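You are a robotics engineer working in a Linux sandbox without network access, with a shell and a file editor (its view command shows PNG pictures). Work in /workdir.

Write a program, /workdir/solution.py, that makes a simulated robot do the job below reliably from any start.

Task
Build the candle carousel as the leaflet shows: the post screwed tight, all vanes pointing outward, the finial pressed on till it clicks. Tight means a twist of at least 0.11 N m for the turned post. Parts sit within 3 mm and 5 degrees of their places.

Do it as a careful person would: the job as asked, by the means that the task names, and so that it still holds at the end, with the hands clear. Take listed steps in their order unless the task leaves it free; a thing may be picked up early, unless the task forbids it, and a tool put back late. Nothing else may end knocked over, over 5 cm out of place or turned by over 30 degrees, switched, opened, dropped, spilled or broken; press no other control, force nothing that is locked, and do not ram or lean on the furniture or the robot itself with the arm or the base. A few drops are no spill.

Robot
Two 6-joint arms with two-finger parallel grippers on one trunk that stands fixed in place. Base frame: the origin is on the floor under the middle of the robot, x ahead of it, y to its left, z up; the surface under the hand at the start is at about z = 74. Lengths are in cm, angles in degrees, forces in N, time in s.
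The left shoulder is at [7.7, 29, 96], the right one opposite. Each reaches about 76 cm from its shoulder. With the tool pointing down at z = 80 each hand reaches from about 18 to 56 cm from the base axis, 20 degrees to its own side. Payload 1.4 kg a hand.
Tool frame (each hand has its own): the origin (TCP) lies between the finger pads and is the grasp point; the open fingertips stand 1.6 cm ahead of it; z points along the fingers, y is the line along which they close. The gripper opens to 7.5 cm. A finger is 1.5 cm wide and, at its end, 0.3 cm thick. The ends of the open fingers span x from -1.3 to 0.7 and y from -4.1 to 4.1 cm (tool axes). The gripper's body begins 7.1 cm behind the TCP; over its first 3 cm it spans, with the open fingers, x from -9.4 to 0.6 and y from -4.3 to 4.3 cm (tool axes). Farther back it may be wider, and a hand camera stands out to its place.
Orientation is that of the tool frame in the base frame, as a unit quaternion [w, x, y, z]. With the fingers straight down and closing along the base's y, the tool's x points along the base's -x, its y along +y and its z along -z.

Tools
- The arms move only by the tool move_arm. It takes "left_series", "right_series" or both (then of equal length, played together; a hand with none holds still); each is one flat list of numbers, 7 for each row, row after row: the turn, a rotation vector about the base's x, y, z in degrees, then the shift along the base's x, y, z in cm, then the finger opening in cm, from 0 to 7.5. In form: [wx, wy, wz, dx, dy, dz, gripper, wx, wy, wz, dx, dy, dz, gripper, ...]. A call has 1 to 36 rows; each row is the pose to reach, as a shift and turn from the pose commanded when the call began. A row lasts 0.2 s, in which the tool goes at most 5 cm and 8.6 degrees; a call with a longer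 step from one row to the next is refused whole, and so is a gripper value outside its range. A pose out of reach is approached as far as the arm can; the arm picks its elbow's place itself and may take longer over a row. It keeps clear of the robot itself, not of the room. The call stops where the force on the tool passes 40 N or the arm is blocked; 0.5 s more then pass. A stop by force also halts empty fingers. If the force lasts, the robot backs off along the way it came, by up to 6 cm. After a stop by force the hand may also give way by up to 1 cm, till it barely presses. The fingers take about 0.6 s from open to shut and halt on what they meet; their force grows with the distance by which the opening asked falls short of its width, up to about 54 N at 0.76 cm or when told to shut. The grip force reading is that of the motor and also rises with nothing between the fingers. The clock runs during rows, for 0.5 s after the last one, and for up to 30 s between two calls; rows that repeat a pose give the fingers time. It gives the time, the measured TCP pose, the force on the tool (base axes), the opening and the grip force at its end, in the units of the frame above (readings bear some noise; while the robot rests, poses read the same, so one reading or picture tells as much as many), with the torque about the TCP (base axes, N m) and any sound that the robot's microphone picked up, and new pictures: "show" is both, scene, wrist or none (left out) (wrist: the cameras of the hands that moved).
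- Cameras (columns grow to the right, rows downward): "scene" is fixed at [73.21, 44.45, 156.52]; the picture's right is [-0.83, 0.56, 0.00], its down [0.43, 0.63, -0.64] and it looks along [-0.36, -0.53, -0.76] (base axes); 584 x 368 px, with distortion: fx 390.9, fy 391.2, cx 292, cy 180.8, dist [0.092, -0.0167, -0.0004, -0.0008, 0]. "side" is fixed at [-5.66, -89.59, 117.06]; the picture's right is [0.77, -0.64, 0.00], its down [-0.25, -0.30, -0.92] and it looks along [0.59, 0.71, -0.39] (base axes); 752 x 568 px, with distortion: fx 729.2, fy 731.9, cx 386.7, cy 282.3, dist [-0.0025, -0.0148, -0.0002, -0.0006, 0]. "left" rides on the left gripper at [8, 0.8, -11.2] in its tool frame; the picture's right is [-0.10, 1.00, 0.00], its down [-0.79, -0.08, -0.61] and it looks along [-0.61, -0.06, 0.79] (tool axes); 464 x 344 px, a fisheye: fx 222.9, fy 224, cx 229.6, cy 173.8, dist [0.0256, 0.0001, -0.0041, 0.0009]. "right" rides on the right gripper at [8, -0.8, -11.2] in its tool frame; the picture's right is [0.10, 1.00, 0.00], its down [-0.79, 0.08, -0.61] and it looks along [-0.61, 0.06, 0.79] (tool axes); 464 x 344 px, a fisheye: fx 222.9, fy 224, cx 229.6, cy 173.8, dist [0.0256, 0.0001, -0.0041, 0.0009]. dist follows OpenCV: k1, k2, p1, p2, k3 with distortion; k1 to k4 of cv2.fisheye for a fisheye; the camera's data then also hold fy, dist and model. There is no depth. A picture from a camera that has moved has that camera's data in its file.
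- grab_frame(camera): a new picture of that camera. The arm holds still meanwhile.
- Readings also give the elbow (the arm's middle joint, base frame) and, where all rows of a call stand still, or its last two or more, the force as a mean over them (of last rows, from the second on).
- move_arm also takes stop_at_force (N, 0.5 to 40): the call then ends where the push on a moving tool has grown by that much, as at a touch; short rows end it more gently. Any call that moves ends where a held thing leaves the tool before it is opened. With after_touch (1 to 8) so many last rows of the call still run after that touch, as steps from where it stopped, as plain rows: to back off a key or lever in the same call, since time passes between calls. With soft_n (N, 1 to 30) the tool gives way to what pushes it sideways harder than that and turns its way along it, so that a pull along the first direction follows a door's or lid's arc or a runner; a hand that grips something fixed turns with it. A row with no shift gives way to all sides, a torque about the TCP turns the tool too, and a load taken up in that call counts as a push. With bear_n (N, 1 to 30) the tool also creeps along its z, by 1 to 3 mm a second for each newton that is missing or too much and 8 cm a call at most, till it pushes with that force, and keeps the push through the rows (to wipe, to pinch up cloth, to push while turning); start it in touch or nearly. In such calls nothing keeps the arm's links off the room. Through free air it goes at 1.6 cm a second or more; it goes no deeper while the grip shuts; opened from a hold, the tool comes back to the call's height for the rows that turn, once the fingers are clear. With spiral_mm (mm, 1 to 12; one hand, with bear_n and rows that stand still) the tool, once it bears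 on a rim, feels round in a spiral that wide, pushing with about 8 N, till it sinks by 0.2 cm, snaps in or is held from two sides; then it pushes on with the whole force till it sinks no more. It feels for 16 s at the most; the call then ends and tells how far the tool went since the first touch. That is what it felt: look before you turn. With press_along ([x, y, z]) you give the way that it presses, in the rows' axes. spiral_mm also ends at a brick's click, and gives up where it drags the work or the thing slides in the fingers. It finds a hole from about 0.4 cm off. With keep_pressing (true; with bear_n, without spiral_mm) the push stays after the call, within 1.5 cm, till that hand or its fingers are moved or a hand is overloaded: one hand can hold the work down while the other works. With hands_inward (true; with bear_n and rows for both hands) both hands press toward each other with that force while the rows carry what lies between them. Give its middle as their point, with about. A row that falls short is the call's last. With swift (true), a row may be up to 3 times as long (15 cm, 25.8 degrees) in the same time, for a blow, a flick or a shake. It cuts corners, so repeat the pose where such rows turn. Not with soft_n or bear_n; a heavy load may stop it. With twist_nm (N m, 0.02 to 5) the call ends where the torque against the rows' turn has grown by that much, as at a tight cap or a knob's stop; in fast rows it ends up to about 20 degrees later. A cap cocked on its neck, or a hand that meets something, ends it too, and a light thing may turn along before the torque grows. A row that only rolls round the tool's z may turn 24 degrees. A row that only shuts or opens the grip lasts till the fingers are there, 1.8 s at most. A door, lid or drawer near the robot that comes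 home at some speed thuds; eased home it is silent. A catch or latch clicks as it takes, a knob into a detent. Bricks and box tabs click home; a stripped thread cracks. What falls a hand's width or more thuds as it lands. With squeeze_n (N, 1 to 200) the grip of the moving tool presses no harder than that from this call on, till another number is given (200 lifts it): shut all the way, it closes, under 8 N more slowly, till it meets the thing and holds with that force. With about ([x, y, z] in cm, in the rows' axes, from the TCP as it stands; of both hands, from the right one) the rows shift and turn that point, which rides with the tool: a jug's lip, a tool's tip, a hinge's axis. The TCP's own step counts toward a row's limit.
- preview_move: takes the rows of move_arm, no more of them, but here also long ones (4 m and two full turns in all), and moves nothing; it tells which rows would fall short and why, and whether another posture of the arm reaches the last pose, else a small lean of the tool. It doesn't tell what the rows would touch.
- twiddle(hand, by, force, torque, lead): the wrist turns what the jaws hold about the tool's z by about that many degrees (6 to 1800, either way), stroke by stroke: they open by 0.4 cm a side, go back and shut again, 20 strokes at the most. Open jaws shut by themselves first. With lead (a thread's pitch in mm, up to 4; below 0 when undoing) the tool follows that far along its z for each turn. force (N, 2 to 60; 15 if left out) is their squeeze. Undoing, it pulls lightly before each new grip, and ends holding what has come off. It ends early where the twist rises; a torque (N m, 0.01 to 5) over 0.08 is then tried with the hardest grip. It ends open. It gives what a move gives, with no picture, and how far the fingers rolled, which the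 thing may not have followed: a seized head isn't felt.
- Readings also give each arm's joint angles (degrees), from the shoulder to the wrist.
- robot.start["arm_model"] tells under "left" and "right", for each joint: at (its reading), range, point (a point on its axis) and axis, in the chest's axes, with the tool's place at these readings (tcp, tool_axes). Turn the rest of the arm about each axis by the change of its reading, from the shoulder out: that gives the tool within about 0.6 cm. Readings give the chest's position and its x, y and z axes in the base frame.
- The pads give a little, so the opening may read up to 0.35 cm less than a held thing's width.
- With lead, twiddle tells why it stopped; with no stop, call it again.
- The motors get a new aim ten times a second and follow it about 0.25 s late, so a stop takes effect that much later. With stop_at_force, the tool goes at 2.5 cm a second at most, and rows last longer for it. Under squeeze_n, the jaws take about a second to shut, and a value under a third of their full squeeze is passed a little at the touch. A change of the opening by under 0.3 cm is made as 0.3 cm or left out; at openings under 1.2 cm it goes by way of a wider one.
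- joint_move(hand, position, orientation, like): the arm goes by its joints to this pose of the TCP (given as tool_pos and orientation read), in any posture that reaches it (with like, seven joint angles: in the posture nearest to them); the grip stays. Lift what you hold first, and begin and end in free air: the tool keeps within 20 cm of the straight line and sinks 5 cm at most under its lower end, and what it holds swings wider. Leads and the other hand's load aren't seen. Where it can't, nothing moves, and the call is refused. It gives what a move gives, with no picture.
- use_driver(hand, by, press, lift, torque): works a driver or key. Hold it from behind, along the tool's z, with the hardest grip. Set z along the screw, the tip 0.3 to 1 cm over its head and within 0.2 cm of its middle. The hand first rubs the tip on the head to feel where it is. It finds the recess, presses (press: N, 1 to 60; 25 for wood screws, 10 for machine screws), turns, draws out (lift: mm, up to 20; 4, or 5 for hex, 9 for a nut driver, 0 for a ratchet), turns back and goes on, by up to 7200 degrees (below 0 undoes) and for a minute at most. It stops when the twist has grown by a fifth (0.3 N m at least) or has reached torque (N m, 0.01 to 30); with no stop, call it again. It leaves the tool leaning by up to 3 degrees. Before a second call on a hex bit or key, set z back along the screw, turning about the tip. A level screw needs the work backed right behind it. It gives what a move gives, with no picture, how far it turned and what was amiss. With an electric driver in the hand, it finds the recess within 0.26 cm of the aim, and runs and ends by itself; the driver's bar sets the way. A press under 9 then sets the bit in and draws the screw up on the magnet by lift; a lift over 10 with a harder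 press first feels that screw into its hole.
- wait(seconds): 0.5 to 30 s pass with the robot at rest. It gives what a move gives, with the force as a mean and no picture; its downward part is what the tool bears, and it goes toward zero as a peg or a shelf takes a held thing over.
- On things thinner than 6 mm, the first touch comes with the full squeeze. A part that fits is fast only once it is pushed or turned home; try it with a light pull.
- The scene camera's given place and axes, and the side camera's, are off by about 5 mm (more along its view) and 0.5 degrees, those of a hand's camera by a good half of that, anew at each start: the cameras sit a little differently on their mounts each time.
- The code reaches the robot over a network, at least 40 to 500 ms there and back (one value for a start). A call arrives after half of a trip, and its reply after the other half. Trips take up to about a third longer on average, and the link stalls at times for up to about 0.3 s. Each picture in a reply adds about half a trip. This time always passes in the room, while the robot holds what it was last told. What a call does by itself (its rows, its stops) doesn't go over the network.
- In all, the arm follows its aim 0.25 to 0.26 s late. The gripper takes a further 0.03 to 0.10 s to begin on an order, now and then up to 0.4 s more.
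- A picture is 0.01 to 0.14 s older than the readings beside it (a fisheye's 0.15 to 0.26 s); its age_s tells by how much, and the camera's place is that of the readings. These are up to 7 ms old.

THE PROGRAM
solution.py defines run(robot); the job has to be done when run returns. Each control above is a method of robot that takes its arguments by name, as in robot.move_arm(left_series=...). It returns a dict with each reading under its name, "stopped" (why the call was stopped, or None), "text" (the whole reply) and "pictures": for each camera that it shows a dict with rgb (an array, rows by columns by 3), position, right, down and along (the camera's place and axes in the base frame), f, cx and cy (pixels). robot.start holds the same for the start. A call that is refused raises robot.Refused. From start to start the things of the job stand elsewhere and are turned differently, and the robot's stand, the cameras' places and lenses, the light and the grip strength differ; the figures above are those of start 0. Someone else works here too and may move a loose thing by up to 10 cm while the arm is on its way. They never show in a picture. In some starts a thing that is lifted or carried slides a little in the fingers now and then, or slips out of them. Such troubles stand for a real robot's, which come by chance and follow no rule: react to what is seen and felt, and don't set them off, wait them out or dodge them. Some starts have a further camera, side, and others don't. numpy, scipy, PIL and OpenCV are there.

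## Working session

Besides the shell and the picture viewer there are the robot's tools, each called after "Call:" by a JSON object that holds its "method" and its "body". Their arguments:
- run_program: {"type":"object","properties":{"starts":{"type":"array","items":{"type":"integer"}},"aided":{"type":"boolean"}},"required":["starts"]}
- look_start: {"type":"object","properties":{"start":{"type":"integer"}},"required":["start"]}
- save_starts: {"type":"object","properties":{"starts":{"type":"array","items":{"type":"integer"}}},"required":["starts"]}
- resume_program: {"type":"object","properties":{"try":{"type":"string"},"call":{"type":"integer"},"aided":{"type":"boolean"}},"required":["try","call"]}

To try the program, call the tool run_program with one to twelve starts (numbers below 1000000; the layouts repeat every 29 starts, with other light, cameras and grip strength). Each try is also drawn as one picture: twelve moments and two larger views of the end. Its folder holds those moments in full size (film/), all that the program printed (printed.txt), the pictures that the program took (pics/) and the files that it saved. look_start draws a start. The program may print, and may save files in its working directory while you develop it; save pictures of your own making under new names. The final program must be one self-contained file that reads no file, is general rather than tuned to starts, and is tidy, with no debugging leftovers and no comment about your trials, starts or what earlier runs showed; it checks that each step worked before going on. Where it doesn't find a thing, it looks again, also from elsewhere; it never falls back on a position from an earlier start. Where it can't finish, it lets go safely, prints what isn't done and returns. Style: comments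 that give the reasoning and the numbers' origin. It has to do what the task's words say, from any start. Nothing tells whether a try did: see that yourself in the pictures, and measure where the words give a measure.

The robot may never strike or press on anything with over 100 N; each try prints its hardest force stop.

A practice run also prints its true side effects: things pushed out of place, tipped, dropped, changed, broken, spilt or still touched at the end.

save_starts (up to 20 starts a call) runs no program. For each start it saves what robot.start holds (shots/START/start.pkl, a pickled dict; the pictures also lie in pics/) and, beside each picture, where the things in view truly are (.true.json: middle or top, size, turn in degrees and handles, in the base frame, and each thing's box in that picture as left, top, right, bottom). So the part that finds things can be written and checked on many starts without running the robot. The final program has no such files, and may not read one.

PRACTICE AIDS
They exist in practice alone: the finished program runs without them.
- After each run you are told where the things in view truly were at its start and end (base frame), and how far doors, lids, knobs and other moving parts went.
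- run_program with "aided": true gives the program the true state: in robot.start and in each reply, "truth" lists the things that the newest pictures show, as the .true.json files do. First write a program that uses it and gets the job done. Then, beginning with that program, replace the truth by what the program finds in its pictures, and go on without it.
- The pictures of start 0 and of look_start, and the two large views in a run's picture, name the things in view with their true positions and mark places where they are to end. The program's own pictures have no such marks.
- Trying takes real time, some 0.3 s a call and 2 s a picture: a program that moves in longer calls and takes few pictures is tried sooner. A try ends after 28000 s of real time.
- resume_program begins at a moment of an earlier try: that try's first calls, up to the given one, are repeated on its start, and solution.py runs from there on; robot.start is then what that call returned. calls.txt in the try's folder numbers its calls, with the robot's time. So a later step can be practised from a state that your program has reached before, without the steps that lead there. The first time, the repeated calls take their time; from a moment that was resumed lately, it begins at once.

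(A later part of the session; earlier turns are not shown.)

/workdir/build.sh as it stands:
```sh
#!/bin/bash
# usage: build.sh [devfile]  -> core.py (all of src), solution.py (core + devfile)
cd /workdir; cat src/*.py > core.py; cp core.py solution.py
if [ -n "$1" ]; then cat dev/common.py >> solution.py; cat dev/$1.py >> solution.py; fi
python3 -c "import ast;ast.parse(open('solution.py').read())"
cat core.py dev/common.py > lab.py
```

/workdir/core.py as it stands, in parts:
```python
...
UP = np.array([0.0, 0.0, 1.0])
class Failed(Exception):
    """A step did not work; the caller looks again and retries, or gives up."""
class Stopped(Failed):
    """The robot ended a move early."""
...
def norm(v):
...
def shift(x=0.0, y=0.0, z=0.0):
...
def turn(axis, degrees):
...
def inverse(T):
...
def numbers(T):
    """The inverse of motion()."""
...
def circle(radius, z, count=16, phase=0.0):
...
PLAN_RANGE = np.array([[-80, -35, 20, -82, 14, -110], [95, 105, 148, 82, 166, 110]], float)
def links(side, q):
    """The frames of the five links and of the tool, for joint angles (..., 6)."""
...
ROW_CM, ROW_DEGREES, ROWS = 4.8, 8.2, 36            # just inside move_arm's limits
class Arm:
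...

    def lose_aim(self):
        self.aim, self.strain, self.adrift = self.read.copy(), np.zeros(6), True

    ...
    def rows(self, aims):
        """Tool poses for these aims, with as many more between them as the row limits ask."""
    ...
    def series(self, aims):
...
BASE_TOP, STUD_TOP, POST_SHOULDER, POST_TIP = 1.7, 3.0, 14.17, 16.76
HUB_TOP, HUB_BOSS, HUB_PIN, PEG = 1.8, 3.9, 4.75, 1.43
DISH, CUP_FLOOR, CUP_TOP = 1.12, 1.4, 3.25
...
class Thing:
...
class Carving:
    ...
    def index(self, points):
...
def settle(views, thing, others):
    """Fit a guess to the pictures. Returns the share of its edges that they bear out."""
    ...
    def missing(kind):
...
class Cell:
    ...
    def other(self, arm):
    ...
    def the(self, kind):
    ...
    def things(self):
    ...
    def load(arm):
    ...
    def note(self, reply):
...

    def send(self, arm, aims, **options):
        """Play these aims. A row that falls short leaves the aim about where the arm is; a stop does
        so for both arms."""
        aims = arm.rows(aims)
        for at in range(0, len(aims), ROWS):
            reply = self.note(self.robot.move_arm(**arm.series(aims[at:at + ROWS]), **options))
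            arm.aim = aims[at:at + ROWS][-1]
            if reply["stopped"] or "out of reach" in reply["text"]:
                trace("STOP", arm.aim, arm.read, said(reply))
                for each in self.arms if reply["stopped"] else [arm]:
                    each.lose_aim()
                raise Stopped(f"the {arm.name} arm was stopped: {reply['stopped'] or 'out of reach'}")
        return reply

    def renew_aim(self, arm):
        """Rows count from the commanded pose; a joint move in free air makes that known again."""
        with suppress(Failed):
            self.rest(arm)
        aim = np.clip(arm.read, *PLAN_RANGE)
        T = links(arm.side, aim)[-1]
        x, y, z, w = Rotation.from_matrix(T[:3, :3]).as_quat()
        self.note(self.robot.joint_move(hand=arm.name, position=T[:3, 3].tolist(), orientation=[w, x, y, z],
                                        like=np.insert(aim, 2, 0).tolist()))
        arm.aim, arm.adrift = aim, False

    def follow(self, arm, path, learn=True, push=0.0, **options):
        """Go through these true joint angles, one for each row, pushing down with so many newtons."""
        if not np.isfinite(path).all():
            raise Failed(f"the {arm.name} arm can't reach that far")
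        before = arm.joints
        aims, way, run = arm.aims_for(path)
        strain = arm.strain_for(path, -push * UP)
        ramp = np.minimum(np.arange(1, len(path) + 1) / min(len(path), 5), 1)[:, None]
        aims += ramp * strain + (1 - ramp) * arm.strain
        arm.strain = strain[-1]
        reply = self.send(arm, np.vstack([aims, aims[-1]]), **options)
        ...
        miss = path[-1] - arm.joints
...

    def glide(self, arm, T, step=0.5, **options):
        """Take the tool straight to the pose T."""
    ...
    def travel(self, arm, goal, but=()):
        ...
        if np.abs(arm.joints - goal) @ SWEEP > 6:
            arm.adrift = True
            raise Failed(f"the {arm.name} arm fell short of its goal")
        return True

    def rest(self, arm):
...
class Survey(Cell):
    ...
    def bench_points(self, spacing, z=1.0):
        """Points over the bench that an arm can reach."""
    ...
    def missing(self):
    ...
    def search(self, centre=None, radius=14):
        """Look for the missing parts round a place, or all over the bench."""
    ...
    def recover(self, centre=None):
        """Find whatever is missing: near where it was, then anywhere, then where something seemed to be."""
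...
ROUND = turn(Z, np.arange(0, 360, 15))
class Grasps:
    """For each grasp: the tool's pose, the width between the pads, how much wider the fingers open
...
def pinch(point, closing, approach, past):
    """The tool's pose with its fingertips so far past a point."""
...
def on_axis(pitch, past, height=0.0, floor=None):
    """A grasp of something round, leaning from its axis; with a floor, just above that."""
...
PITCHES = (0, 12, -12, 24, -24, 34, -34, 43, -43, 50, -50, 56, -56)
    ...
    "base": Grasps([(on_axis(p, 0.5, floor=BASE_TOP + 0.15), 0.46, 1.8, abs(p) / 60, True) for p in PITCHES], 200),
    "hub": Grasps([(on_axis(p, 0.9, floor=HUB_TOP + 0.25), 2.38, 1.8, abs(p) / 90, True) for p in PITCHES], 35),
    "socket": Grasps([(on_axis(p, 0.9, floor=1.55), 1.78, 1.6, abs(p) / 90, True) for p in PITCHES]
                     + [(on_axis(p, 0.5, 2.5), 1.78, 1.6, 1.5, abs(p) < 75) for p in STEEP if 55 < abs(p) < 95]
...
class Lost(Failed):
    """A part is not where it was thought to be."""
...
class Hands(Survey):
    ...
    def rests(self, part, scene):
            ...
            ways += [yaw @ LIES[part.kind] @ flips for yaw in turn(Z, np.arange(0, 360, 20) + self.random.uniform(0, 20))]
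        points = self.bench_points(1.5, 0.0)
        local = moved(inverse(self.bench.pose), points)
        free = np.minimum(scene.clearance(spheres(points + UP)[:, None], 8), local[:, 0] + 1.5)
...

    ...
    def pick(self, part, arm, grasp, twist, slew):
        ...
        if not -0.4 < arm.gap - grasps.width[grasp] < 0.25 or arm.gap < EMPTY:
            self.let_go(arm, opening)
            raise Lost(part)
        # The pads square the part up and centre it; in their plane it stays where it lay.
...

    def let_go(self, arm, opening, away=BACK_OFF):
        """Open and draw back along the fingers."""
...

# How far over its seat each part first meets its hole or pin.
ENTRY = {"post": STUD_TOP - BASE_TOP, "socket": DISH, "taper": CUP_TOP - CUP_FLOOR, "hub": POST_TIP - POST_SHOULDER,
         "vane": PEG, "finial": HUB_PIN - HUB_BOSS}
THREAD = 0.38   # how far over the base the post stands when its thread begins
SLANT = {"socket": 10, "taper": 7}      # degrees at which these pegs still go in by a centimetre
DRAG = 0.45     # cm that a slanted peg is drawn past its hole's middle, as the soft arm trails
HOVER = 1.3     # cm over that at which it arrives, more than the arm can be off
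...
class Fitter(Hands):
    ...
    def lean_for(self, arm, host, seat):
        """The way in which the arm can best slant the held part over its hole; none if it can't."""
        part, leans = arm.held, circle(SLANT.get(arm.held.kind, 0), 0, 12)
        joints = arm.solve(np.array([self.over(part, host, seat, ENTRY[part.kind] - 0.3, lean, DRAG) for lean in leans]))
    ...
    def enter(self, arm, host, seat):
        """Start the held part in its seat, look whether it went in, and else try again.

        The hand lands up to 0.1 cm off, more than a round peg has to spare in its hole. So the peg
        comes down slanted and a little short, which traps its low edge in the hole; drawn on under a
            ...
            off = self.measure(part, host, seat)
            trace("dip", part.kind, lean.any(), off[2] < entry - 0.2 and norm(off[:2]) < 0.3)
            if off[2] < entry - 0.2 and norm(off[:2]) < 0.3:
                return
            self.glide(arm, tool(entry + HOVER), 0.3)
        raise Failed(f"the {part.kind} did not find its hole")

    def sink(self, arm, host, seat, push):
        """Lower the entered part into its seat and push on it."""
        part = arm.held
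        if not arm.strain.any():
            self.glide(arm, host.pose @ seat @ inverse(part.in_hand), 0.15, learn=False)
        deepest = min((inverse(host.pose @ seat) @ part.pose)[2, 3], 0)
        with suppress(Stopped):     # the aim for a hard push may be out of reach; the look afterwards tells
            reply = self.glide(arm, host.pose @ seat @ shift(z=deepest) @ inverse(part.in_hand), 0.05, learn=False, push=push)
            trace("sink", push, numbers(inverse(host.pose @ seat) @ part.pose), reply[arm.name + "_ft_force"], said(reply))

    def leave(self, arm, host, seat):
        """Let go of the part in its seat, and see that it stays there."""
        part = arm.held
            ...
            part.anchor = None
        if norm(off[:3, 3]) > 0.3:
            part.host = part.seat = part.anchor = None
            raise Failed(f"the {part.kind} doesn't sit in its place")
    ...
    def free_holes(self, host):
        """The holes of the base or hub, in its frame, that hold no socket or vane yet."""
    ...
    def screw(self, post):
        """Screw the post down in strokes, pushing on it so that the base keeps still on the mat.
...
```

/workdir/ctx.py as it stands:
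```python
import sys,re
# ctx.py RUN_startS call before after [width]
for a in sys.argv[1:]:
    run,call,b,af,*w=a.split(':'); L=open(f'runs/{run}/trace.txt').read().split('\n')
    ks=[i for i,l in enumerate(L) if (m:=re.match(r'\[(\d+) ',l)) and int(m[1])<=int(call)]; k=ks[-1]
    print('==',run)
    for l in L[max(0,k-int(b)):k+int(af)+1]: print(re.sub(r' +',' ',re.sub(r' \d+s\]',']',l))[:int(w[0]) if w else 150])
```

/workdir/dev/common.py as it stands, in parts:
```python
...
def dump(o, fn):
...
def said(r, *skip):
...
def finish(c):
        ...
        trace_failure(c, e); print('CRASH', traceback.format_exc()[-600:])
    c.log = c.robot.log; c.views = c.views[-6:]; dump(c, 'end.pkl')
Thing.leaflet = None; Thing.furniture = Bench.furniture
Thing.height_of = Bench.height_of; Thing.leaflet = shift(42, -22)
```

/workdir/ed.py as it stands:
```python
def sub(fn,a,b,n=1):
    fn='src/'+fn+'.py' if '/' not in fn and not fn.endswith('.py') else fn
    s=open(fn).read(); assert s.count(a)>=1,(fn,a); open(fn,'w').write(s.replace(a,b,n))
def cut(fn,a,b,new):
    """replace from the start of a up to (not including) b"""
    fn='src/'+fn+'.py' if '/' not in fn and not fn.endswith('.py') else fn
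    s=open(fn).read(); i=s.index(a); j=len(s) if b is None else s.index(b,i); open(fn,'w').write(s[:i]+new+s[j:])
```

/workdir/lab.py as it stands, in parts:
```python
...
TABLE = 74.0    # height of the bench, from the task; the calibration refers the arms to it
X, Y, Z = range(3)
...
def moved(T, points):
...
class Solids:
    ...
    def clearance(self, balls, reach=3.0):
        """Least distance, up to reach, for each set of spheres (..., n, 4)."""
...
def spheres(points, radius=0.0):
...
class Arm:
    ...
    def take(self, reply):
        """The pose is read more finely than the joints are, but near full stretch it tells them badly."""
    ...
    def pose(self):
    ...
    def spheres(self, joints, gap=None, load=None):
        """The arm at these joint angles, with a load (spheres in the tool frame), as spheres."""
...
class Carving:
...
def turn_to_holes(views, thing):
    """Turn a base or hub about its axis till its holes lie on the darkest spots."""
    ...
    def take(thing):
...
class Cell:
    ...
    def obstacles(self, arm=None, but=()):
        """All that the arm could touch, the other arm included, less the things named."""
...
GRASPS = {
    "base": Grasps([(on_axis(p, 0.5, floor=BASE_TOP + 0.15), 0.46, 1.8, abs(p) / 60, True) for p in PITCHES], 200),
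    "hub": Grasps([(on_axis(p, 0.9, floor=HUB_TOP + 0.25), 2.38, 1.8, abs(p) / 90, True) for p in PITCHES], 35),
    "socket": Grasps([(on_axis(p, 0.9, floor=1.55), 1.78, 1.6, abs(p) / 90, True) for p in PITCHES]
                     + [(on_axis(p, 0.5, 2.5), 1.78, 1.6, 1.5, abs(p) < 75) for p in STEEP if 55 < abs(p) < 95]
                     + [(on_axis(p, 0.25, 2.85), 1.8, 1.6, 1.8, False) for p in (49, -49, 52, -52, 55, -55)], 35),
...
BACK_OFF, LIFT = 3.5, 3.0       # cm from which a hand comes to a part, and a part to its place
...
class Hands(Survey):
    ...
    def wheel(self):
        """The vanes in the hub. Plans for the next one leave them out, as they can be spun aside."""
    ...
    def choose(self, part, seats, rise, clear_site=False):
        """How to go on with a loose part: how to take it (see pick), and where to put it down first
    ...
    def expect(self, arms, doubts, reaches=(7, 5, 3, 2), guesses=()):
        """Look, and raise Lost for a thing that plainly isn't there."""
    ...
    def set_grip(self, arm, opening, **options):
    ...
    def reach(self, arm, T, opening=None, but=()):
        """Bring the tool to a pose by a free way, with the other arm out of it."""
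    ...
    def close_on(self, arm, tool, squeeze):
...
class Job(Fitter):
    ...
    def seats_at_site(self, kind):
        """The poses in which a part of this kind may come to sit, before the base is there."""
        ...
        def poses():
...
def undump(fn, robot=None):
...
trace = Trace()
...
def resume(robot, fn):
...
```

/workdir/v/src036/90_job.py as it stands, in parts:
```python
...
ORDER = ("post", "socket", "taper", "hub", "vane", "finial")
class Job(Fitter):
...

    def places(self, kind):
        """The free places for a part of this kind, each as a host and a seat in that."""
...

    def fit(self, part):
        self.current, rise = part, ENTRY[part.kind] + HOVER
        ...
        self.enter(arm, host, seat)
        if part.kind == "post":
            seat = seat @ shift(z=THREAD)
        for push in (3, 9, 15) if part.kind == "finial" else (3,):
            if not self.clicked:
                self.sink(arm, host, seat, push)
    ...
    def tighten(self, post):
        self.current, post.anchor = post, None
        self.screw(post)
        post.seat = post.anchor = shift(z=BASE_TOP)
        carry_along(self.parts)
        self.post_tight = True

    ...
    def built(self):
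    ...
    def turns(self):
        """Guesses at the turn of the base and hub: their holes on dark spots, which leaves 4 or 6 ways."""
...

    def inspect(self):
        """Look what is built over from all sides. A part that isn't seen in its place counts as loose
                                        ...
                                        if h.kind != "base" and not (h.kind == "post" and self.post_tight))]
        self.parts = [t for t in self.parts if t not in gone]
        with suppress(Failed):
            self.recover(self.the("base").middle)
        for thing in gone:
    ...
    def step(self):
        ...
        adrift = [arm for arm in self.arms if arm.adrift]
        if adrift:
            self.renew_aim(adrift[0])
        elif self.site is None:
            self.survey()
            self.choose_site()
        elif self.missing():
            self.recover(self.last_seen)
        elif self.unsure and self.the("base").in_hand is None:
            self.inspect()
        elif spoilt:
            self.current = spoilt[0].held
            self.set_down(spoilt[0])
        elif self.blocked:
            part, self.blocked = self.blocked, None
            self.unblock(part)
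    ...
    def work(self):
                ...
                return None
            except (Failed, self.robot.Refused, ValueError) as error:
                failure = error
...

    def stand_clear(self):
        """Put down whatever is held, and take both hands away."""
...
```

```bash
cd /workdir; for f in runs/03[36]_start*/trace.txt; do echo -n "${f:5:11} "; grep "  turn" $f | awk '{printf "%s/%s ", $5,$6}' | tr ' ' '\n' | tail -7 | tr '\n' ' '; grep "  turn" $f | wc -l; done; python - <<'E'
from lab import *
import glob
for f in sorted(glob.glob('runs/03[36]_start*/end.pkl')):
    c=undump(f)
    print(f[5:16],[ (t.kind,np.round(t.seat[:3,3],2)) for t in c.parts if t.kind in('post','hub','finial') and t.host])
E
```

```text
033_start10 0.07/1.88 0.1/1.88 0.11/1.88 0.15/1.88 0.1/1.88 0.13/1.84 0.38/1.84 32
033_start12 0.11/1.85 0.1/1.85 0.11/1.85 0.09/1.85 0.12/1.85 0.14/1.81 0.46/1.81 32
033_start14 0.1/1.74 0.11/1.74 0.09/1.74 0.14/1.74 0.11/1.74 0.11/1.67 0.54/1.67 32
033_start15 0.14/1.85 0.12/1.85 0.12/1.85 0.06/1.85 0.17/1.85 0.08/1.77 0.53/1.77 32
033_start17 0.14/1.81 0.12/1.81 0.12/1.81 0.09/1.81 0.1/1.81 0.12/1.76 0.38/1.76 32
033_start2/ 0.14/1.8 0.09/1.8 0.15/1.8 0.12/1.8 0.11/1.8 0.17/1.73 0.53/1.73 32
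033_start20 0.09/1.92 0.13/1.92 0.13/1.92 0.1/1.92 0.09/1.92 0.12/1.83 0.42/1.83 32
033_start3/ 0.11/1.72 0.1/1.72 0.15/1.72 0.11/1.72 0.12/1.72 0.17/1.65 0.4/1.65 32
033_start4/ 0.13/1.74 0.1/1.74 0.14/1.74 0.12/1.74 0.1/1.67 0.24/1.67 0.44/1.67 33
033_start5/ 0.1/1.85 0.11/1.85 0.1/1.85 0.14/1.81 0.21/1.81 0.48/1.81 0.48/1.73 34
033_start8/ 0.14/1.72 0.09/1.72 0.08/1.72 0.11/1.71 0.2/1.71 0.3/1.71 0.46/1.71 34
036_start0/ 0.13/1.79 0.13/1.79 0.11/1.79 0.17/1.79 0.1/1.79 0.08/1.74 0.57/1.74 32
036_start1/ 0.12/1.79 0.11/1.79 0.14/1.79 0.13/1.74 0.26/1.74 0.29/1.74 0.3/1.74 34
036_start10 0.1/1.91 0.07/1.91 0.06/1.91 0.11/1.91 0.11/1.91 0.15/1.8 0.38/1.8 32
036_start11 0.11/1.9 0.11/1.9 0.12/1.9 0.09/1.86 0.28/1.86 0.29/1.86 0.44/1.86 34
036_start12 0.11/1.87 0.1/1.87 0.1/1.87 0.09/1.87 0.1/1.87 0.14/1.82 0.54/1.82 32
036_start13 0.08/1.62 0.12/1.62 0.1/1.62 0.13/1.62 0.12/1.62 0.16/1.56 0.34/1.56 32
036_start14 0.1/1.7 0.13/1.7 0.13/1.7 0.14/1.7 0.1/1.7 0.11/1.65 0.53/1.65 32
036_start3/ 0.11/1.72 0.1/1.72 0.13/1.72 0.14/1.72 0.12/1.72 0.09/1.65 0.48/1.65 32
036_start5/ 0.12/1.88 0.1/1.88 0.09/1.88 0.09/1.82 0.28/1.82 0.24/1.82 0.43/1.82 34
036_start6/ 0.08/1.79 0.09/1.79 0.13/1.79 0.1/1.79 0.13/1.73 0.17/1.73 0.31/1.73 33
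036_start7/ 0.11/1.82 0.08/1.82 0.08/1.82 0.13/1.82 0.14/1.73 0.16/1.73 0.5/1.73 33
036_start9/ 0.11/1.71 0.09/1.71 0.13/1.71 0.12/1.71 0.14/1.71 0.15/1.65 0.48/1.65 32
033_start10 [('post', array([0.01, 0.  , 1.75]))]
033_start12 [('post', array([ 0.03, -0.03,  1.75]))]
033_start14 [('post', array([-0.01, -0.02,  1.78]))]
033_start15 [('hub', array([ 0.02,  0.03, 14.24])), ('finial', array([ 0.05, -0.02,  4.01])), ('post', array([-0.01, -0.01,  1.75]))]
033_start17 [('hub', array([-0.1 ,  0.03, 14.22])), ('finial', array([0.01, 0.04, 4.01])), ('post', array([-0.  ,  0.01,  1.76]))]
033_start2/ [('hub', array([ 0.02, -0.  , 14.26])), ('finial', array([ 0.02, -0.04,  4.03])), ('post', array([ 0.01, -0.01,  1.75]))]
033_start20 [('hub', array([ 0.03,  0.01, 14.27])), ('post', array([ 0.01, -0.01,  1.75])), ('finial', array([-0.01,  0.03,  4.01]))]
033_start3/ [('hub', array([ 0.12,  0.08, 14.29])), ('post', array([0.08, 0.34, 1.82]))]
033_start4/ [('hub', array([-0.01, -0.07, 14.25])), ('finial', array([ 0.04, -0.03,  4.  ])), ('post', array([ 0.  , -0.01,  1.74]))]
033_start5/ [('post', array([ 0.01, -0.  ,  1.75]))]
033_start8/ [('hub', array([-0.01,  0.02, 14.24])), ('post', array([-0.  , -0.01,  1.75])), ('finial', array([ 0.03, -0.  ,  4.02]))]
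036_start0/ [('hub', array([-0.02,  0.  , 14.24])), ('finial', array([0.02, 0.01, 4.  ])), ('post', array([0.01, 0.  , 1.74]))]
036_start1/ [('hub', array([-0.04,  0.07, 14.25])), ('post', array([0.02, 0.02, 1.75])), ('finial', array([0.02, 0.  , 4.01]))]
036_start10 [('hub', array([-0.07,  0.05, 14.26])), ('finial', array([ 0.04, -0.  ,  4.02])), ('post', array([-0.01, -0.  ,  1.75]))]
036_start11 [('hub', array([ 0.01,  0.03, 14.25])), ('finial', array([-0.04, -0.03,  4.  ])), ('post', array([ 0.  , -0.01,  1.73]))]
036_start12 [('post', array([-0.  ,  0.  ,  1.76]))]
036_start13 [('hub', array([-0.11, -0.01, 14.27])), ('post', array([0.  , 0.  , 1.74])), ('finial', array([0.07, 0.04, 4.01]))]
036_start14 [('hub', array([ 0.06,  0.14, 14.25])), ('post', array([ 0.02, -0.01,  1.76])), ('finial', array([-0.03,  0.04,  3.98]))]
036_start3/ [('hub', array([ 0.07,  0.05, 14.22])), ('post', array([ 0.02, -0.01,  1.77])), ('finial', array([-0.05,  0.01,  4.01]))]
036_start5/ [('hub', array([ 0.05,  0.01, 14.26])), ('post', array([ 0.  , -0.  ,  1.74])), ('finial', array([-0.02,  0.02,  3.98]))]
036_start6/ [('hub', array([ 0.01,  0.  , 14.22])), ('finial', array([-0.02,  0.02,  4.01])), ('post', array([-0.01,  0.  ,  1.75]))]
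036_start7/ [('post', array([-0.  , -0.01,  1.73]))]
036_start9/ [('hub', array([-0.04,  0.03, 14.28])), ('post', array([0.01, 0.02, 1.76]))]
```

```bash
cd /workdir; cat src/55_search.py | sed -n 95,232p; grep -n "^def support" -A22 src/50_vision.py
```

```text
        for at in range(0, len(poses), 25):
            lift = seeds[:, 2] - TABLE + marks[at:at + 25, :, 2].min(1)[:, None]
            sunk = 1.1 if kind == "post" and not usual else 0.35      # its foot may hang over the bench's edge
            i, j = np.nonzero((lift > -sunk) & (lift < (0.35 if usual else 2.4)))
            i += at
            for mark in range(8):
                keep = self.far[self.index(seeds[j] + marks[i, mark])] < 0.7
                i, j = i[keep], j[keep]
            i, j = (a[::1 + len(i) // 3000] for a in (i, j))
            score = (explains[self.index(seeds[j, None] + marks[i])].mean(1)
                     - 0.6 * fits[self.index(seeds[j, None] + halo[i])].mean(1))
            found.append(np.c_[score, i, j][np.argsort(-score)[:1500]])
        found = np.vstack(found)
        i, j = found[np.argsort(-found[:, 0])[:40000], 1:].astype(int).T
        poses = shift(*seeds[j].T) @ poses[i]
        ends = moved(poses, shape.marks[:6] if kind == "vane" else np.outer([0, 2], shape.middle))
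        out = []
        while len(poses) and len(out) < count:
            out.append(poses[0])
            other = norm(ends - ends[0]).max(1) > 1.6
            poses, ends = poses[other], ends[other]
        return out

    def allows(self, thing):
        marks = moved(thing.pose, thing.shape.marks)
        inside = ((marks > self.low) & (marks < self.low + self.STEP * self.size)).all(1)
        return inside.any() and np.mean(self.far[self.index(marks[inside])] < 0.6) > 0.85


def tells_of(ray):
    """What a look along a ray tells of a point's place, as an information matrix; 1 from 20 cm."""
    return (np.eye(3) - unit(ray)[..., None] * unit(ray)[..., None, :]) / (norm(ray)[..., None, None] / 20) ** 2


def telling_views(views, thing, scene, count):
    """Those views that see the thing largest and from the most different sides."""
    points, tells = moved(thing.pose, thing.shape.marks[:12]), []
    for view in views:
        eye = view.pose[:3, 3]
        share = (view.colours(points)[1] & ~scene.hide(points, eye)).mean()
        tells.append(share * tells_of(thing.middle - eye))
    tells, known, chosen = np.array(tells), 0.04 * np.eye(3), []
    for _ in range(count):
        k = np.argmax(np.linalg.det(known + tells))
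        if tells[k].any():
            chosen.append(views[k])
        known, tells[k] = known + tells[k], 0
    return chosen


def turn_to_holes(views, thing):
    """Turn a base or hub about its axis till its holes lie on the darkest spots."""
    holes = BASE_HOLES if thing.kind == "base" else HUB_HOLES
    yaws = np.arange(0, 360 / len(holes), 2.0)
    points = (thing.pose @ turn(Z, yaws)[:, None] @ holes)[..., :3, 3]
    dark = np.zeros(len(yaws))
    for view in views:
        rgb, seen = view.colours(points.reshape(-1, 3))
        if seen.any():
            light = rgb[:, 0] / max(np.median(rgb[seen, 0]), 1)
            dark += (seen * np.clip(1 - light, 0, 0.6)).reshape(len(yaws), -1).sum(1)
    thing.pose = thing.pose @ turn(Z, yaws[np.argmax(ndimage.uniform_filter1d(dark, 3, mode="wrap"))])


def settle(views, thing, others):
    """Fit a guess to the pictures. Returns the share of its edges that they bear out."""
    scene = Solids.join(t.solids() for t in others)
    views = telling_views(views, thing, scene, 6)
    if len(views) < 2:
        return 0.0
    things = others + [thing]
    upright = thing.tilt < 1 and thing.pose[2, 3] < TABLE + 0.36
    adjust(views, {thing: 2 * (STANDING if upright else LYING)}, things, [8, 6, 4, 3], camera_doubt=None)
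    if upright or thing.kind in ("base", "hub") and thing.tilt < 4 and abs(thing.pose[2, 3] - TABLE) < 0.3:
        thing.pose = frame(thing.pose[:3, 0], UP, np.r_[thing.pose[:2, 3], TABLE])
        if thing.kind in ("base", "hub"):
            turn_to_holes(views, thing)
        adjust(views, {thing: STANDING}, things, [4, 3, 2], camera_doubt=None)
    share, count = support(views, thing, Solids.join([scene, thing.solids()]))
    if thing.kind == "vane":    # the blade looks alike both ways round; the peg's place must not show mat
        peg = [view.colours(moved(thing.pose, box((0,), (0,), (-0.5, -1.0)))) for view in views]
        share -= 0.4 * np.mean([is_mat(rgb) & seen for rgb, seen in peg])
    return share * min(1, count / 60)


def overlaps(thing, others):
    """Whether a guess lies for a good part inside something known."""
    gaps = Solids.join(t.solids() for t in others).clearance(spheres(moved(thing.pose, thing.shape.marks))[:, None])
    return np.mean(gaps < 0.2) > 0.45 or np.mean(gaps < 0.6) > 0.65


def can_rest(thing, bench, others, seats):
    """Whether a part could be where it was fitted: in a rack's seat, or on something and in nothing."""
    if any(norm(thing.pose[:3, 3] - seat[:3, 3]) < 0.7 for seat in seats):
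        return True
    points = moved(thing.pose, thing.shape.marks)
    gap = Solids.join(t.solids() for t in [bench] + others).clearance(spheres(points))
    return -0.5 < min(gap, bench.height_of(thing)) < 0.7 and bench.furniture().clearance(spheres(points)) > -0.5


def find_parts(views, bench, known, low, high, least):
    """The parts that are not among the known ones, as far as these views show them between two corners
    and bear out the least share of their edges. Also returns places where something more may be."""
    carving, found, doubtful = Carving(views, bench, low, high), [], []
    for thing in known:
        carving.explain(thing.solids())
    seats = {"taper": bench.pose @ TAPER_RACK_SEATS, "vane": bench.pose @ VANE_RACK_HOLES @ DROOP,
             "socket": bench.pose @ SOCKET_RACK_HOLES @ shift(z=-DISH)}
    # A blade turned over, or a taper or post turned end over end, looks much the same.
    twins = {"vane": BLADE @ turn(X, 180) @ inverse(BLADE), "taper": shift(z=6.3) @ turn(X, 180),
             "post": shift(z=POST_TIP) @ turn(X, 180)}

    def missing(kind):
        return COUNTS[kind] - sum(t.kind == kind for t in known + found)

    def take(thing):
        found.append(thing)
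        carving.explain(thing.solids())

    for usual in (True, False):
        for kind in filter(missing, COUNTS):
            for pose in list(seats.get(kind, ())) * usual + carving.guesses(kind, 3 * missing(kind) + 5, usual):
                tries = [Thing(kind, pose)]
                if not missing(kind) or overlaps(tries[0], known + found) or not carving.allows(tries[0]):
                    continue
                shares = [settle(views, tries[0], [bench] + known + found)]
                while kind in twins and len(tries) < 3 and shares[-1] == max(shares) > 0.25 and shares[-1] < 0.8:
                    tries.append(Thing(kind, tries[-1].pose @ twins[kind]))
                    shares.append(settle(views, tries[-1], [bench] + known + found))
                best = tries[np.argmax(shares)]
                best.share = max(shares)
                if not overlaps(best, known + found) and can_rest(best, bench, known + found, seats.get(kind, ())):
                    take(best) if max(shares) > 0.66 else doubtful.append((max(shares), best))
    hints = []
    for share, thing in sorted(doubtful, key=lambda pair: -pair[0]):
        if missing(thing.kind) and not overlaps(thing, known + found):
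            take(thing) if share > least else hints.append(thing)
    return found, [t.middle for t in hints if missing(t.kind) and not overlaps(t, known + found)]
145:def support(views, thing, scene):
146-    """The share of a thing's visible edges that the pictures bear out, and how many there are."""
147-    found = total = 0
148-    for view in views:
149-        _, uv, normal, outer = view.outline(thing, scene)
150-        if len(uv):
151-            offset, clear, _ = view.edges(uv, normal, outer, 2, thing.kind == "taper")
152-            weight = np.where(outer, 1.0, 0.4)      # a crease shows only in a favourable light
153-            found += (weight * np.minimum(clear * 2.5, 1) * np.exp(-0.5 * (offset / 0.9) ** 2)).sum()
154-            total += weight.sum()
155-    return found / max(total, 1e-9), total
156-
157-
158-def adjust(views, doubts, things, reaches, landmarks=(), beliefs=None, camera_doubt=CAMERA_DOUBT):
159-    """Fit the poses of the things in doubts, and the cameras' own, to the pictures' edges.
160-
161-    doubts gives each such thing's six spreads; landmarks count as known; things may hide others.
162-    With beliefs, {arm: (mean, information)}, the arms' errors are fitted too; with no camera_doubt
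163-    the cameras stay as they are. Each of the reaches is one round's search range in pixels."""
164-    free, arms = list(doubts), list(beliefs or ())
165-    first = 6 * (len(views) + len(free))
166-    holder = {view.arm.held: k for k, view in enumerate(views) if view.arm.held is not None}
167-    # A held thing moves in the tool's frame, a fitted one in its host's, any other in the room's.
```

```bash
cd /workdir; python - <<'E'
import re,glob,numpy as np,collections
np.set_printoptions(precision=2,suppress=True,linewidth=150)
R=collections.defaultdict(list)
for f in glob.glob('runs/03[36]_start*/trace.txt'):
    L=open(f).read().split('\n'); kind=None
    for i,l in enumerate(L):
        if m:=re.search(r'\] pick (\w+)',l): kind=m[1]
        if m:=re.search(r'^\[(\d+).*\] left \[([^\]]*)\]',l):
            v=np.array(m[2].split(),float); R[kind].append(v)
            if np.linalg.norm(v[3:])>.25: print(f[5:16],m[1],kind,v)
for k,v in R.items(): v=np.array(v); print(k,len(v),'tilt',np.percentile(np.hypot(v[:,0],v[:,1]),[50,90,100]),'lat',np.percentile(np.hypot(v[:,3],v[:,4]),[50,90,100]),'z',np.percentile(v[:,5],[0,50,90,100]))
E
python ctx.py 036_start13:546:9:9:150; python - <<'E'
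import json,glob
print(json.load(open(sorted(glob.glob('/workdir/shots/0/pics/*scene*.true.json'))[0]))['things'][:4])
E
```

```text
036_start12 149 post [-0.17 -0.09 -0.23  0.08  0.01 -0.27]
033_start4/ 757 taper [-0.74 -0.12  0.01  0.01 -0.01 -0.32]
036_start9/ 550 taper [-0.56  0.97  0.04 -0.08  0.03 -0.45]
033_start17 578 taper [-2.15 -0.6   0.01  0.11 -0.24 -0.14]
036_start13 163 post [ 0.   -0.21 -0.24 -0.06  0.1  -0.24]
036_start13 546 taper [-0.1  -0.04  0.01 -0.07  0.02 -0.31]
036_start13 621 taper [ 0.26  0.34  0.05  0.06  0.1  -0.3 ]
036_start7/ 914 vane [-6.05  5.22  1.34 -0.05 -0.1   0.67]
036_start0/ 561 taper [ 1.03  1.48 -0.01 -0.14  0.19 -0.13]
033_start10 677 socket [-0.84 -1.39  0.04  0.21  0.22 -0.13]
post 23 tilt [0.2  0.31 0.4 ] lat [0.04 0.08 0.12] z [-0.27 -0.12  0.07  0.08]
socket 82 tilt [0.95 1.79 2.44] lat [0.08 0.14 0.3 ] z [-0.13  0.11  0.16  0.21]
taper 76 tilt [0.69 1.26 2.66] lat [0.07 0.14 0.26] z [-0.45  0.06  0.12  0.19]
hub 18 tilt [0.34 0.6  1.11] lat [0.03 0.05 0.08] z [-0.08  0.07  0.11  0.14]
vane 103 tilt [1.52 2.68 7.99] lat [0.06 0.1  0.13] z [-0.04  0.05  0.1   0.67]
finial 15 tilt [0.54 1.13 1.31] lat [0.02 0.03 0.05] z [0.06 0.09 0.1  0.11]
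== 036_start13
[533] trim 0.6983702012837871
[535] look taper 0.66 [ 0.02 -0.04 -0.02] socket 0.7 [ 0.04 -0.02 0.01] base 0.85 [ 0.01 -0.01 0. ]
[535] off [0.36 0.19 2.37] [ 5.44 -4.4 0.28] grip [-0.06 -0.11 -0. -0. 0. -0. ]
[540] look taper 0.7 [-0.11 0.15 -0.08] socket 0.66 [-0.05 0.09 0.11] base 0.84 [-0. 0.01 -0. ]
[540] off [ 0.01 -0.02 0.55] [ 1.06 -2.47 0.07] grip [-0.01 -0.11 0. 0. -0. 0. ]
[540] dip taper True True
[541] sink 3 [ 0.19 0.41 0.35 -0.13 0.05 -0.11] [8.1, -9.4, 1.6] 
[546] look socket 0.67 [ 0.07 -0.16 -0.11] base 0.88 [ 0.03 -0.01 -0. ] taper 0.67 [ 0.13 -0.22 -0.42]
[546] left [-0.1 -0.04 0.01 -0.07 0.02 -0.31]
[546] FAILURE Failed("the taper doesn't sit in its place") leave < fit < step < work
[558] inspect [('base', (0.89)), ('post', (0.67)), ('taper', (0.8)), ('taper', (0.65)), ('socket', (0.77)), ('socket', (0.66)), ('socket', (0.63)), ('
[558] STEP 558 cpu 137 fitted 7
[558] pick taper right 1 0 [35.2 -4.4 79.1] 11
[561] look taper 0.85 [-0.18 0.04 0. ]
[563] look taper 0.83 [0.06 0.03 0.01]
[566] closed 0.6 1.25 [-0.12 0.4 -0.21 0.1 0.09 0.11]
[568] look taper 0.57 [-0.05 0.02 0. ]
[570] watch [10.86 23.9 9.05]
[572] look taper 0.68 [ 0. -0.1 0.53] socket 0.77 [ 0. 0. -0.09] base 0.89 [-0.01 0.01 0. ]
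[{'name': 'round carousel base', 'centre': [52.4, -12.8, 75.5], 'size': [19.1, 19.1, 3.1], 'yaw': -4.0, 'tilt': 0, 'foot_top_z': [74.0, 77.1], 'box': [199, 179, 274, 243]}, {'name': 'brass candle socket', 'centre': [62.7, 5.5, 75.6], 'size': [3.8, 3.8, 3.3], 'yaw': 167.0, 'tilt': 0, 'foot_top_z': [74.0, 77.3], 'box': [227, 277, 245, 293]}, {'name': 'small red taper', 'centre': [45.4, 28.8, 78.0], 'size': [1.4, 1.4, 6.8], 'yaw': -90.0, 'tilt': 0, 'foot_top_z': [74.6, 81.4], 'box': [362, 317, 373, 334]}, {'name': 'brass candle socket', 'centre': [30.1, -2.5, 75.6], 'size': [3.8, 3.8, 3.3], 'yaw': 57.0, 'tilt': 0, 'foot_top_z': [74.0, 77.3], 'box': [324, 189, 338, 202]}]
```

```bash
cd /workdir
cat > /tmp/e.py <<'E'
import sys; sys.path.insert(0,'/workdir')
from ed import *
cut('60_cell','    def send(self, arm, aims','    def follow(self','''    def send(self, arm, aims, **options):
        """Play these aims. A stop sets both arms' aims to where they are; a row that falls short
        leaves this arm's somewhere on the way."""
        if arm.adrift:
            self.renew_aim(arm)
        aims = arm.rows(aims)
        for at in range(0, len(aims), ROWS):
            reply = self.note(self.robot.move_arm(**arm.series(aims[at:at + ROWS]), **options))
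            arm.aim = aims[at:at + ROWS][-1]
            if reply["stopped"] or "out of reach" in reply["text"]:
                trace("STOP", arm.aim, arm.read, said(reply))
                if reply["stopped"]:
                    self.other(arm).relax()
                self.renew_aim(arm)
                raise Stopped(f"the {arm.name} arm was stopped: {reply['stopped'] or 'out of reach'}")
        return reply

    def renew_aim(self, arm):
        """Rows count from the commanded pose; a joint move to where the arm stands makes that known again."""
        arm.relax()
        for aim in (arm.read, np.clip(arm.read, *PLAN_RANGE)):
            T = links(arm.side, aim)[-1]
            x, y, z, w = Rotation.from_matrix(T[:3, :3]).as_quat()
            with suppress(self.robot.Refused):
                self.note(self.robot.joint_move(hand=arm.name, position=T[:3, 3].tolist(), orientation=[w, x, y, z],
                                                like=np.insert(aim, 2, 0).tolist()))
                arm.aim, arm.adrift = aim, False
                trace("renewed", aim, arm.read)
                return
        arm.adrift = True

''')
sub('60_cell','''        if arm.adrift:
            self.renew_aim(arm)
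        aims = arm.rows(aims)''','''        aims = arm.rows(aims)''')
sub('60_cell','''            arm.adrift = True
            raise Failed(f"the {arm.name} arm fell short''','''            self.renew_aim(arm)
            raise Failed(f"the {arm.name} arm fell short''')
sub('30_arm','''    def lose_aim(self):
        self.aim, self.strain, self.adrift = self.read.copy(), np.zeros(6), True''','''    def relax(self):
        self.aim, self.strain = self.read.copy(), np.zeros(6)''')
sub('90_job','''        if adrift:
            self.renew_aim(adrift[0])
''','''        if adrift:      # the joint move was refused where it stood
            with suppress(Failed):
                self.rest(adrift[0])
            self.renew_aim(adrift[0])
            if adrift[0].adrift:
                raise Failed(f"the {adrift[0].name} arm's commanded pose is unknown")
''')
# socket floor
sub('75_grasps','''    "socket": Grasps([(on_axis(p, 0.9, floor=1.55), 1.78''','''    # Upright, the hand's camera judges the height worst, so the fingers keep farthest from the dish.
    "socket": Grasps([(on_axis(p, 0.9, floor=1.9 - (p / 95) ** 2), 1.78''')
sub('75_grasps','''    "hub": Grasps([(on_axis(p, 0.9, floor=HUB_TOP + 0.25), 2.38, 1.8, abs(p) / 90, True) for p in PITCHES], 35),''',
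'''    # An overturned hub offers only its rim.
    "hub": Grasps([(on_axis(p, 0.9, floor=HUB_TOP + 0.25), 2.38, 1.8, abs(p) / 90, True) for p in PITCHES]
                  + [(pinch((3.2, 0, HUB_TOP / 2), sign * UP, turn(Z, 180 + lean)[:3, 0], 0.6), HUB_TOP, 1.6, 2.0, False)
                     for lean in (0, 30, -30, 55, -55) for sign in (1, -1)], 60),''')
sub('80_hands','''        points = self.bench_points(1.5, 0.0)
''','''        if part.kind == "hub" and part.tilt > 45:       # held by its rim, it is let go aslant and falls flat
            ways = [yaw @ shift(z=2.3) @ turn(Y, -33) @ ROUND for yaw in ROUND[::3]]
        points = self.bench_points(1.5, 0.0)
''')
sub('80_hands','''            self.let_go(arm, opening)
            raise Lost(part)''','''            self.let_go(arm, max(opening, arm.gap + 1.5))
            raise Lost(part)''')
sub('85_fit','''SLANT = {"socket": 10, "taper": 7}      # degrees at which these pegs still go in by a centimetre
''','''SLANT = 10      # degrees at which a socket's peg still goes in by a centimetre
''')
sub('85_fit','circle(SLANT.get(arm.held.kind, 0), 0, 12)','circle(SLANT * (arm.held.kind == "socket"), 0, 12)')
sub('85_fit','''        """Start the held part in its seat, look whether it went in, and else try again.

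        The hand lands up to 0.1 cm off, more than a round peg has to spare in its hole. So the peg''','''        """Start the held part in its seat and lower it all the way; if it doesn't go, try again.

        The hand lands up to 0.1 cm off, more than a socket's peg has to spare in its hole. So that''')
sub('85_fit','''            trace("dip", part.kind, lean.any(), off[2] < entry - 0.2 and norm(off[:2]) < 0.3)
            if off[2] < entry - 0.2 and norm(off[:2]) < 0.3:
                return
''','''            trace("dip", part.kind, lean.any(), off[2] < entry - 0.22 and norm(off[:2]) < 0.3 * max(entry - off[2], 1) ** 2)
            if off[2] < entry - 0.22 and norm(off[:2]) < 0.3 * max(entry - off[2], 1) ** 2 and self.sink(arm, host, seat, 3):
                return
''')
cut('85_fit','    def sink(self','    def leave(self','''    def sink(self, arm, host, seat, push):
        """Lower the entered part into its seat and push on it. Tells whether it got down."""
        part = arm.held
        if not arm.strain.any():
            self.glide(arm, host.pose @ seat @ inverse(part.in_hand), 0.15, learn=False)
        deepest = min((inverse(host.pose @ seat) @ part.pose)[2, 3], 0)
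        with suppress(Stopped):     # the aim for a hard push may be out of reach
            reply = self.glide(arm, host.pose @ seat @ shift(z=deepest) @ inverse(part.in_hand), 0.05, learn=False, push=push)
            trace("sink", push, numbers(inverse(host.pose @ seat) @ part.pose), reply[arm.name + "_ft_force"], said(reply))
        return (inverse(host.pose @ seat) @ part.pose)[2, 3] < 0.4

''')
sub('85_fit','''        if norm(off[:3, 3]) > 0.3:
''','''        if off[2, 3] > 0.3 or norm(off[:2, 3]) > 0.5:       # it can't be too deep, whatever the pictures say
''')
sub('85_fit','''ENTRY = {"post": STUD_TOP - BASE_TOP, ''','''THREAD = 0.38   # how far over the base the post stands when its thread begins
ENTRY = {"post": STUD_TOP - BASE_TOP - THREAD, ''')
sub('85_fit','''THREAD = 0.38   # how far over the base the post stands when its thread begins
SLANT''','SLANT')
sub('85_fit','''# How far over its seat each part first meets its hole or pin.
THREAD = 0.38   # how far over the base the post stands when its thread begins
''','''THREAD = 0.38   # how far over the base the post stands when its thread begins
# How far over its seat each part first meets its hole or pin.
''')
sub('90_job','''        if part.kind == "post":
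            seat = seat @ shift(z=THREAD)
        for push in (3, 9, 15) if part.kind == "finial" else (3,):
''','''        for push in (9, 15) * (part.kind == "finial"):
''')
cut('90_job','    def places(self, kind)','    def fit(self','''    def places(self, kind, turns=ROUND):
        """The free places for a part of this kind, each as a host and a seat in that."""
        host, height = {"post": ("base", BASE_TOP + THREAD), "socket": ("base", -DISH), "taper": ("socket", CUP_FLOOR),
                        "hub": ("post", POST_SHOULDER), "vane": ("hub", 0), "finial": ("hub", HUB_BOSS)}[kind]
        hosts = [t for t in self.built() if t.kind == host]
        if kind in ("socket", "vane"):
            holes = [(t, hole) for t in hosts for hole in self.free_holes(t)]
        else:
            holes = [(t, np.eye(4)) for t in hosts if not any(p.host is t and p.kind == kind for p in self.parts)]
        return [(t, hole @ shift(z=height) @ turned) for t, hole in holes for turned in turns[:1 if kind == "vane" else None]]

''')
sub('90_job','''        self.screw(post)
''','''        self.screw(post)
        if post.seat[2, 3] > BASE_TOP + 0.8 * THREAD:
            raise Failed("the post is stiff before it is down")
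''')
sub('90_job','''        self.parts = [t for t in self.parts if t not in gone]
        with suppress(Failed):''','''        self.parts = [t for t in self.parts if t not in gone]
        self.find_seated()
        with suppress(Failed):''')
sub('90_job','''    def inspect(self):''','''    def find_seated(self):
        """A part that is missing may sit in its place after all."""
        for kind in ORDER:
            for host, seat in self.places(kind, ROUND[:1]) * (kind in self.missing()):
                part = Thing(kind, host.pose @ seat)
                share = settle(self.views, part, self.things())
                trace("seated?", kind, round(share, 2), numbers(inverse(host.pose @ seat) @ part.pose))
                if share > 0.5 and norm((part.pose - host.pose @ seat)[:3, 3]) < 0.4 and kind in self.missing():
                    part.host, part.seat = host, inverse(host.pose) @ part.pose
                    self.parts.append(part)

    def inspect(self):''')
sub('90_job','''        elif self.missing():
            self.recover(self.last_seen)
        elif self.unsure and self.the("base").in_hand is None:
            self.inspect()
''','''        elif self.unsure and self.the("base").in_hand is None:
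            self.inspect()
        elif self.missing():
            self.unsure = self.base_set     # should it not be found on the bench, it may be on the carousel
            self.recover(self.last_seen)
            self.unsure = False
''')
sub('90_job','''            self.recover(self.the("base").middle)''','''            self.recover(self.the("base").middle if gone else self.last_seen)''')
sub('90_job','except (Failed, self.robot.Refused, ValueError) as error:','except Exception as error:      # whatever it was, the way on is to look again')
s=open('src/90_job.py').read(); a=s.index('    def stand_clear'); s=s[:a]+s[a:].replace('suppress(Failed)','suppress(Exception)'); open('src/90_job.py','w').write(s)
s=open('dev/common.py').read()
s=s.replace("    c.log = c.robot.log; c.views = c.views[-6:]; dump(c, 'end.pkl')","""    c.log = c.robot.log; c.views = c.views[-6:]; dump(c, 'end.pkl')
    if c.robot.truth:
        import json; json.dump(c.robot.grab_frame(camera='scene').get('truth'), open('truth.json', 'w'))""")
open('dev/common.py','w').write(s)
E
python /tmp/e.py; ./build.sh full; grep -n "adrift\|lose_aim\|THREAD" src/*.py | cut -c1-170
```

```text
src/30_arm.py:29:        self.adrift = False                             # whether that is known only roughly
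src/60_cell.py:90:                arm.aim, arm.adrift = aim, False
src/60_cell.py:93:        arm.adrift = True
src/85_fit.py:7:THREAD = 0.38   # how far over the base the post stands when its thread begins
src/85_fit.py:9:ENTRY = {"post": STUD_TOP - BASE_TOP - THREAD, "socket": DISH, "taper": CUP_TOP - CUP_FLOOR, "hub": POST_TIP - POST_SHOULDER,
src/87_turn.py:111:            if not self.clicked and not arm.adrift:
src/90_job.py:57:        host, height = {"post": ("base", BASE_TOP + THREAD), "socket": ("base", -DISH), "taper": ("socket", CUP_FLOOR),
src/90_job.py:87:        if post.seat[2, 3] > BASE_TOP + 0.8 * THREAD:
src/90_job.py:228:        adrift = [arm for arm in self.arms if arm.adrift]
src/90_job.py:229:        if adrift:      # the joint move was refused where it stood
src/90_job.py:231:                self.rest(adrift[0])
src/90_job.py:232:            self.renew_aim(adrift[0])
src/90_job.py:233:            if adrift[0].adrift:
src/90_job.py:234:                raise Failed(f"the {adrift[0].name} arm's commanded pose is unknown")
```

```bash
cd /workdir; cat > /tmp/e.py <<'E'
import sys; sys.path.insert(0,'/workdir')
from ed import *
sub('90_job','''        self.find_seated()
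''','''        self.find_seated()
        for hub in self.parts:      # a bare hub looks much the same however it has spun
            if hub.kind == "hub" and hub.host and not self.wheel():
                turn_to_holes(self.views, hub)
                hub.seat = inverse(hub.host.pose) @ hub.pose
''')
E
python /tmp/e.py
cat > dev/p1.py <<'E'
def run(robot):
    c=resume(robot,'036_start9/s46'); robot=c.robot
    base=c.the('base'); seats=c.seats_at_site('base')
    (arm,g,tw,sl),rest=c.choose(base,seats,LIFT)
    hold=tw@GRASPS['base'].poses[g]
    c.reach(arm,base.pose@hold@shift(z=-3.5),2.3); c.expect([arm],{base:base.doubt/2})
    c.close_on(arm,base.pose@hold,200)
    def show(tag):
        n,k,kw,r=robot.log[-1]; print(tag,k,r['time'],r[arm.name+'_tool_pos'],r[arm.name+'_ft_force'],r[arm.name+'_finger_gap'],arm.aim-arm.read,said(r)[:150])
    show('closed'); T=arm.pose
    c.renew_aim(arm); show('renew'); print(arm.adrift)
    c.glide(arm,shift(z=-.2)@T,learn=False,push=14); show('push')
    c.renew_aim(arm); show('renew'); print(arm.adrift)
    c.set_grip(arm,0); show('hold')
    c.glide(arm,shift(z=3)@T); show('lift'); print(numbers(inverse(shift(z=3)@T)@arm.pose))
    c.renew_aim(arm); show('renew')
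    c.glide(arm,shift(z=-.1)@T); c.let_go(arm,2.5); show('go')
E
./build.sh p1
cat > t80.py <<'E'
from lab import *
c=undump('runs/036_start7/f1005.pkl'); rng=np.random.default_rng(1)
for a in c.arms: a.held=None
def lay(kind,tilt,x,y,yaw):
    t=Thing(kind,turn(Z,yaw)@turn(Y,tilt)); t.pose=shift(x,y,TABLE-moved(t.pose,t.shape.points)[:,2].min())@t.pose; return t
hub=c.the('hub'); print(hub.tilt,hub.middle,c.site)
t0=time.time()
try: take,rest=c.choose(hub,np.array([h.pose@s for h,s in c.places('hub')]),4); print(take[0].name,take[1],None if rest is None else rest[0,:3,3],time.time()-t0)
except Failed as e: print(e)
c.parts=[t for t in c.parts if t.host or t.kind=='base']
for kind,tilt in (('hub',142),('hub',90),('socket',59),('socket',116),('socket',180),('taper',90),('taper',180),('finial',101)):
    out=[]
    for k in range(8):
        while True:
            x,y=rng.uniform(28,58),rng.uniform(-40,40)
            t=lay(kind,tilt,x,y,rng.uniform(0,360))
            if c.obstacles().clearance(spheres(moved(t.pose,t.shape.marks)))>1.5: break
        c.parts.append(t); t0=time.time()
        try: take,rest=c.choose(t,c.seats_at_site(kind) if kind in('hub','finial') else shift(-20,0,0)@shift(28,20,0)@c.seats_at_site(kind)[:24],3); out.append(f'{take[1]}{"" if rest is None else "r"}/{time.time()-t0:.0f}s')
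        except Failed as e: out.append(f'X({x:.0f},{y:.0f})')
        c.parts.remove(t)
    print(kind,tilt,out)
E
OMP_NUM_THREADS=1 python t80.py
```

```text
143.24044387905604 [ 58.05 -25.74  76.13] [37.62 -5.51 74.  ]
right 20 [33.63 39.57 76.3 ] 6.541056394577026
hub 142 ['17r/7s', '14r/7s', '15r/7s', '14r/7s', '17r/6s', '16r/7s', '14r/7s', '20r/7s']
hub 90 ['9/0s', '9/0s', '7/0s', '11/0s', '20r/7s', '11/0s', '17r/7s', '11/0s']
socket 59 ['10/0s', '6/0s', '10/0s', '2/0s', '3/0s', '10/0s', '22r/1s', '10/0s']
socket 116 ['X(43,-23)', 'X(57,-8)', 'X(53,-30)', 'X(53,-9)', 'X(34,39)', 'X(43,38)', 'X(50,-5)', 'X(55,-39)']
socket 180 ['X(58,-19)', 'X(32,-22)', 'X(54,19)', 'X(30,37)', 'X(51,2)', 'X(29,-25)', 'X(45,-27)', 'X(50,-18)']
taper 90 ['X(29,-26)', 'X(57,24)', 'X(53,35)', 'X(46,-19)', 'X(55,-15)', 'X(53,-35)', 'X(57,20)', 'X(54,-6)']
taper 180 ['X(56,10)', 'X(52,23)', 'X(29,-35)', 'X(47,36)', 'X(51,-35)', 'X(57,-3)', 'X(47,-20)', 'X(56,12)']
finial 101 ['14/0s', '14/0s', '14/0s', '14/0s', '14/0s', '9/0s', '17r/2s', '9/0s']
```

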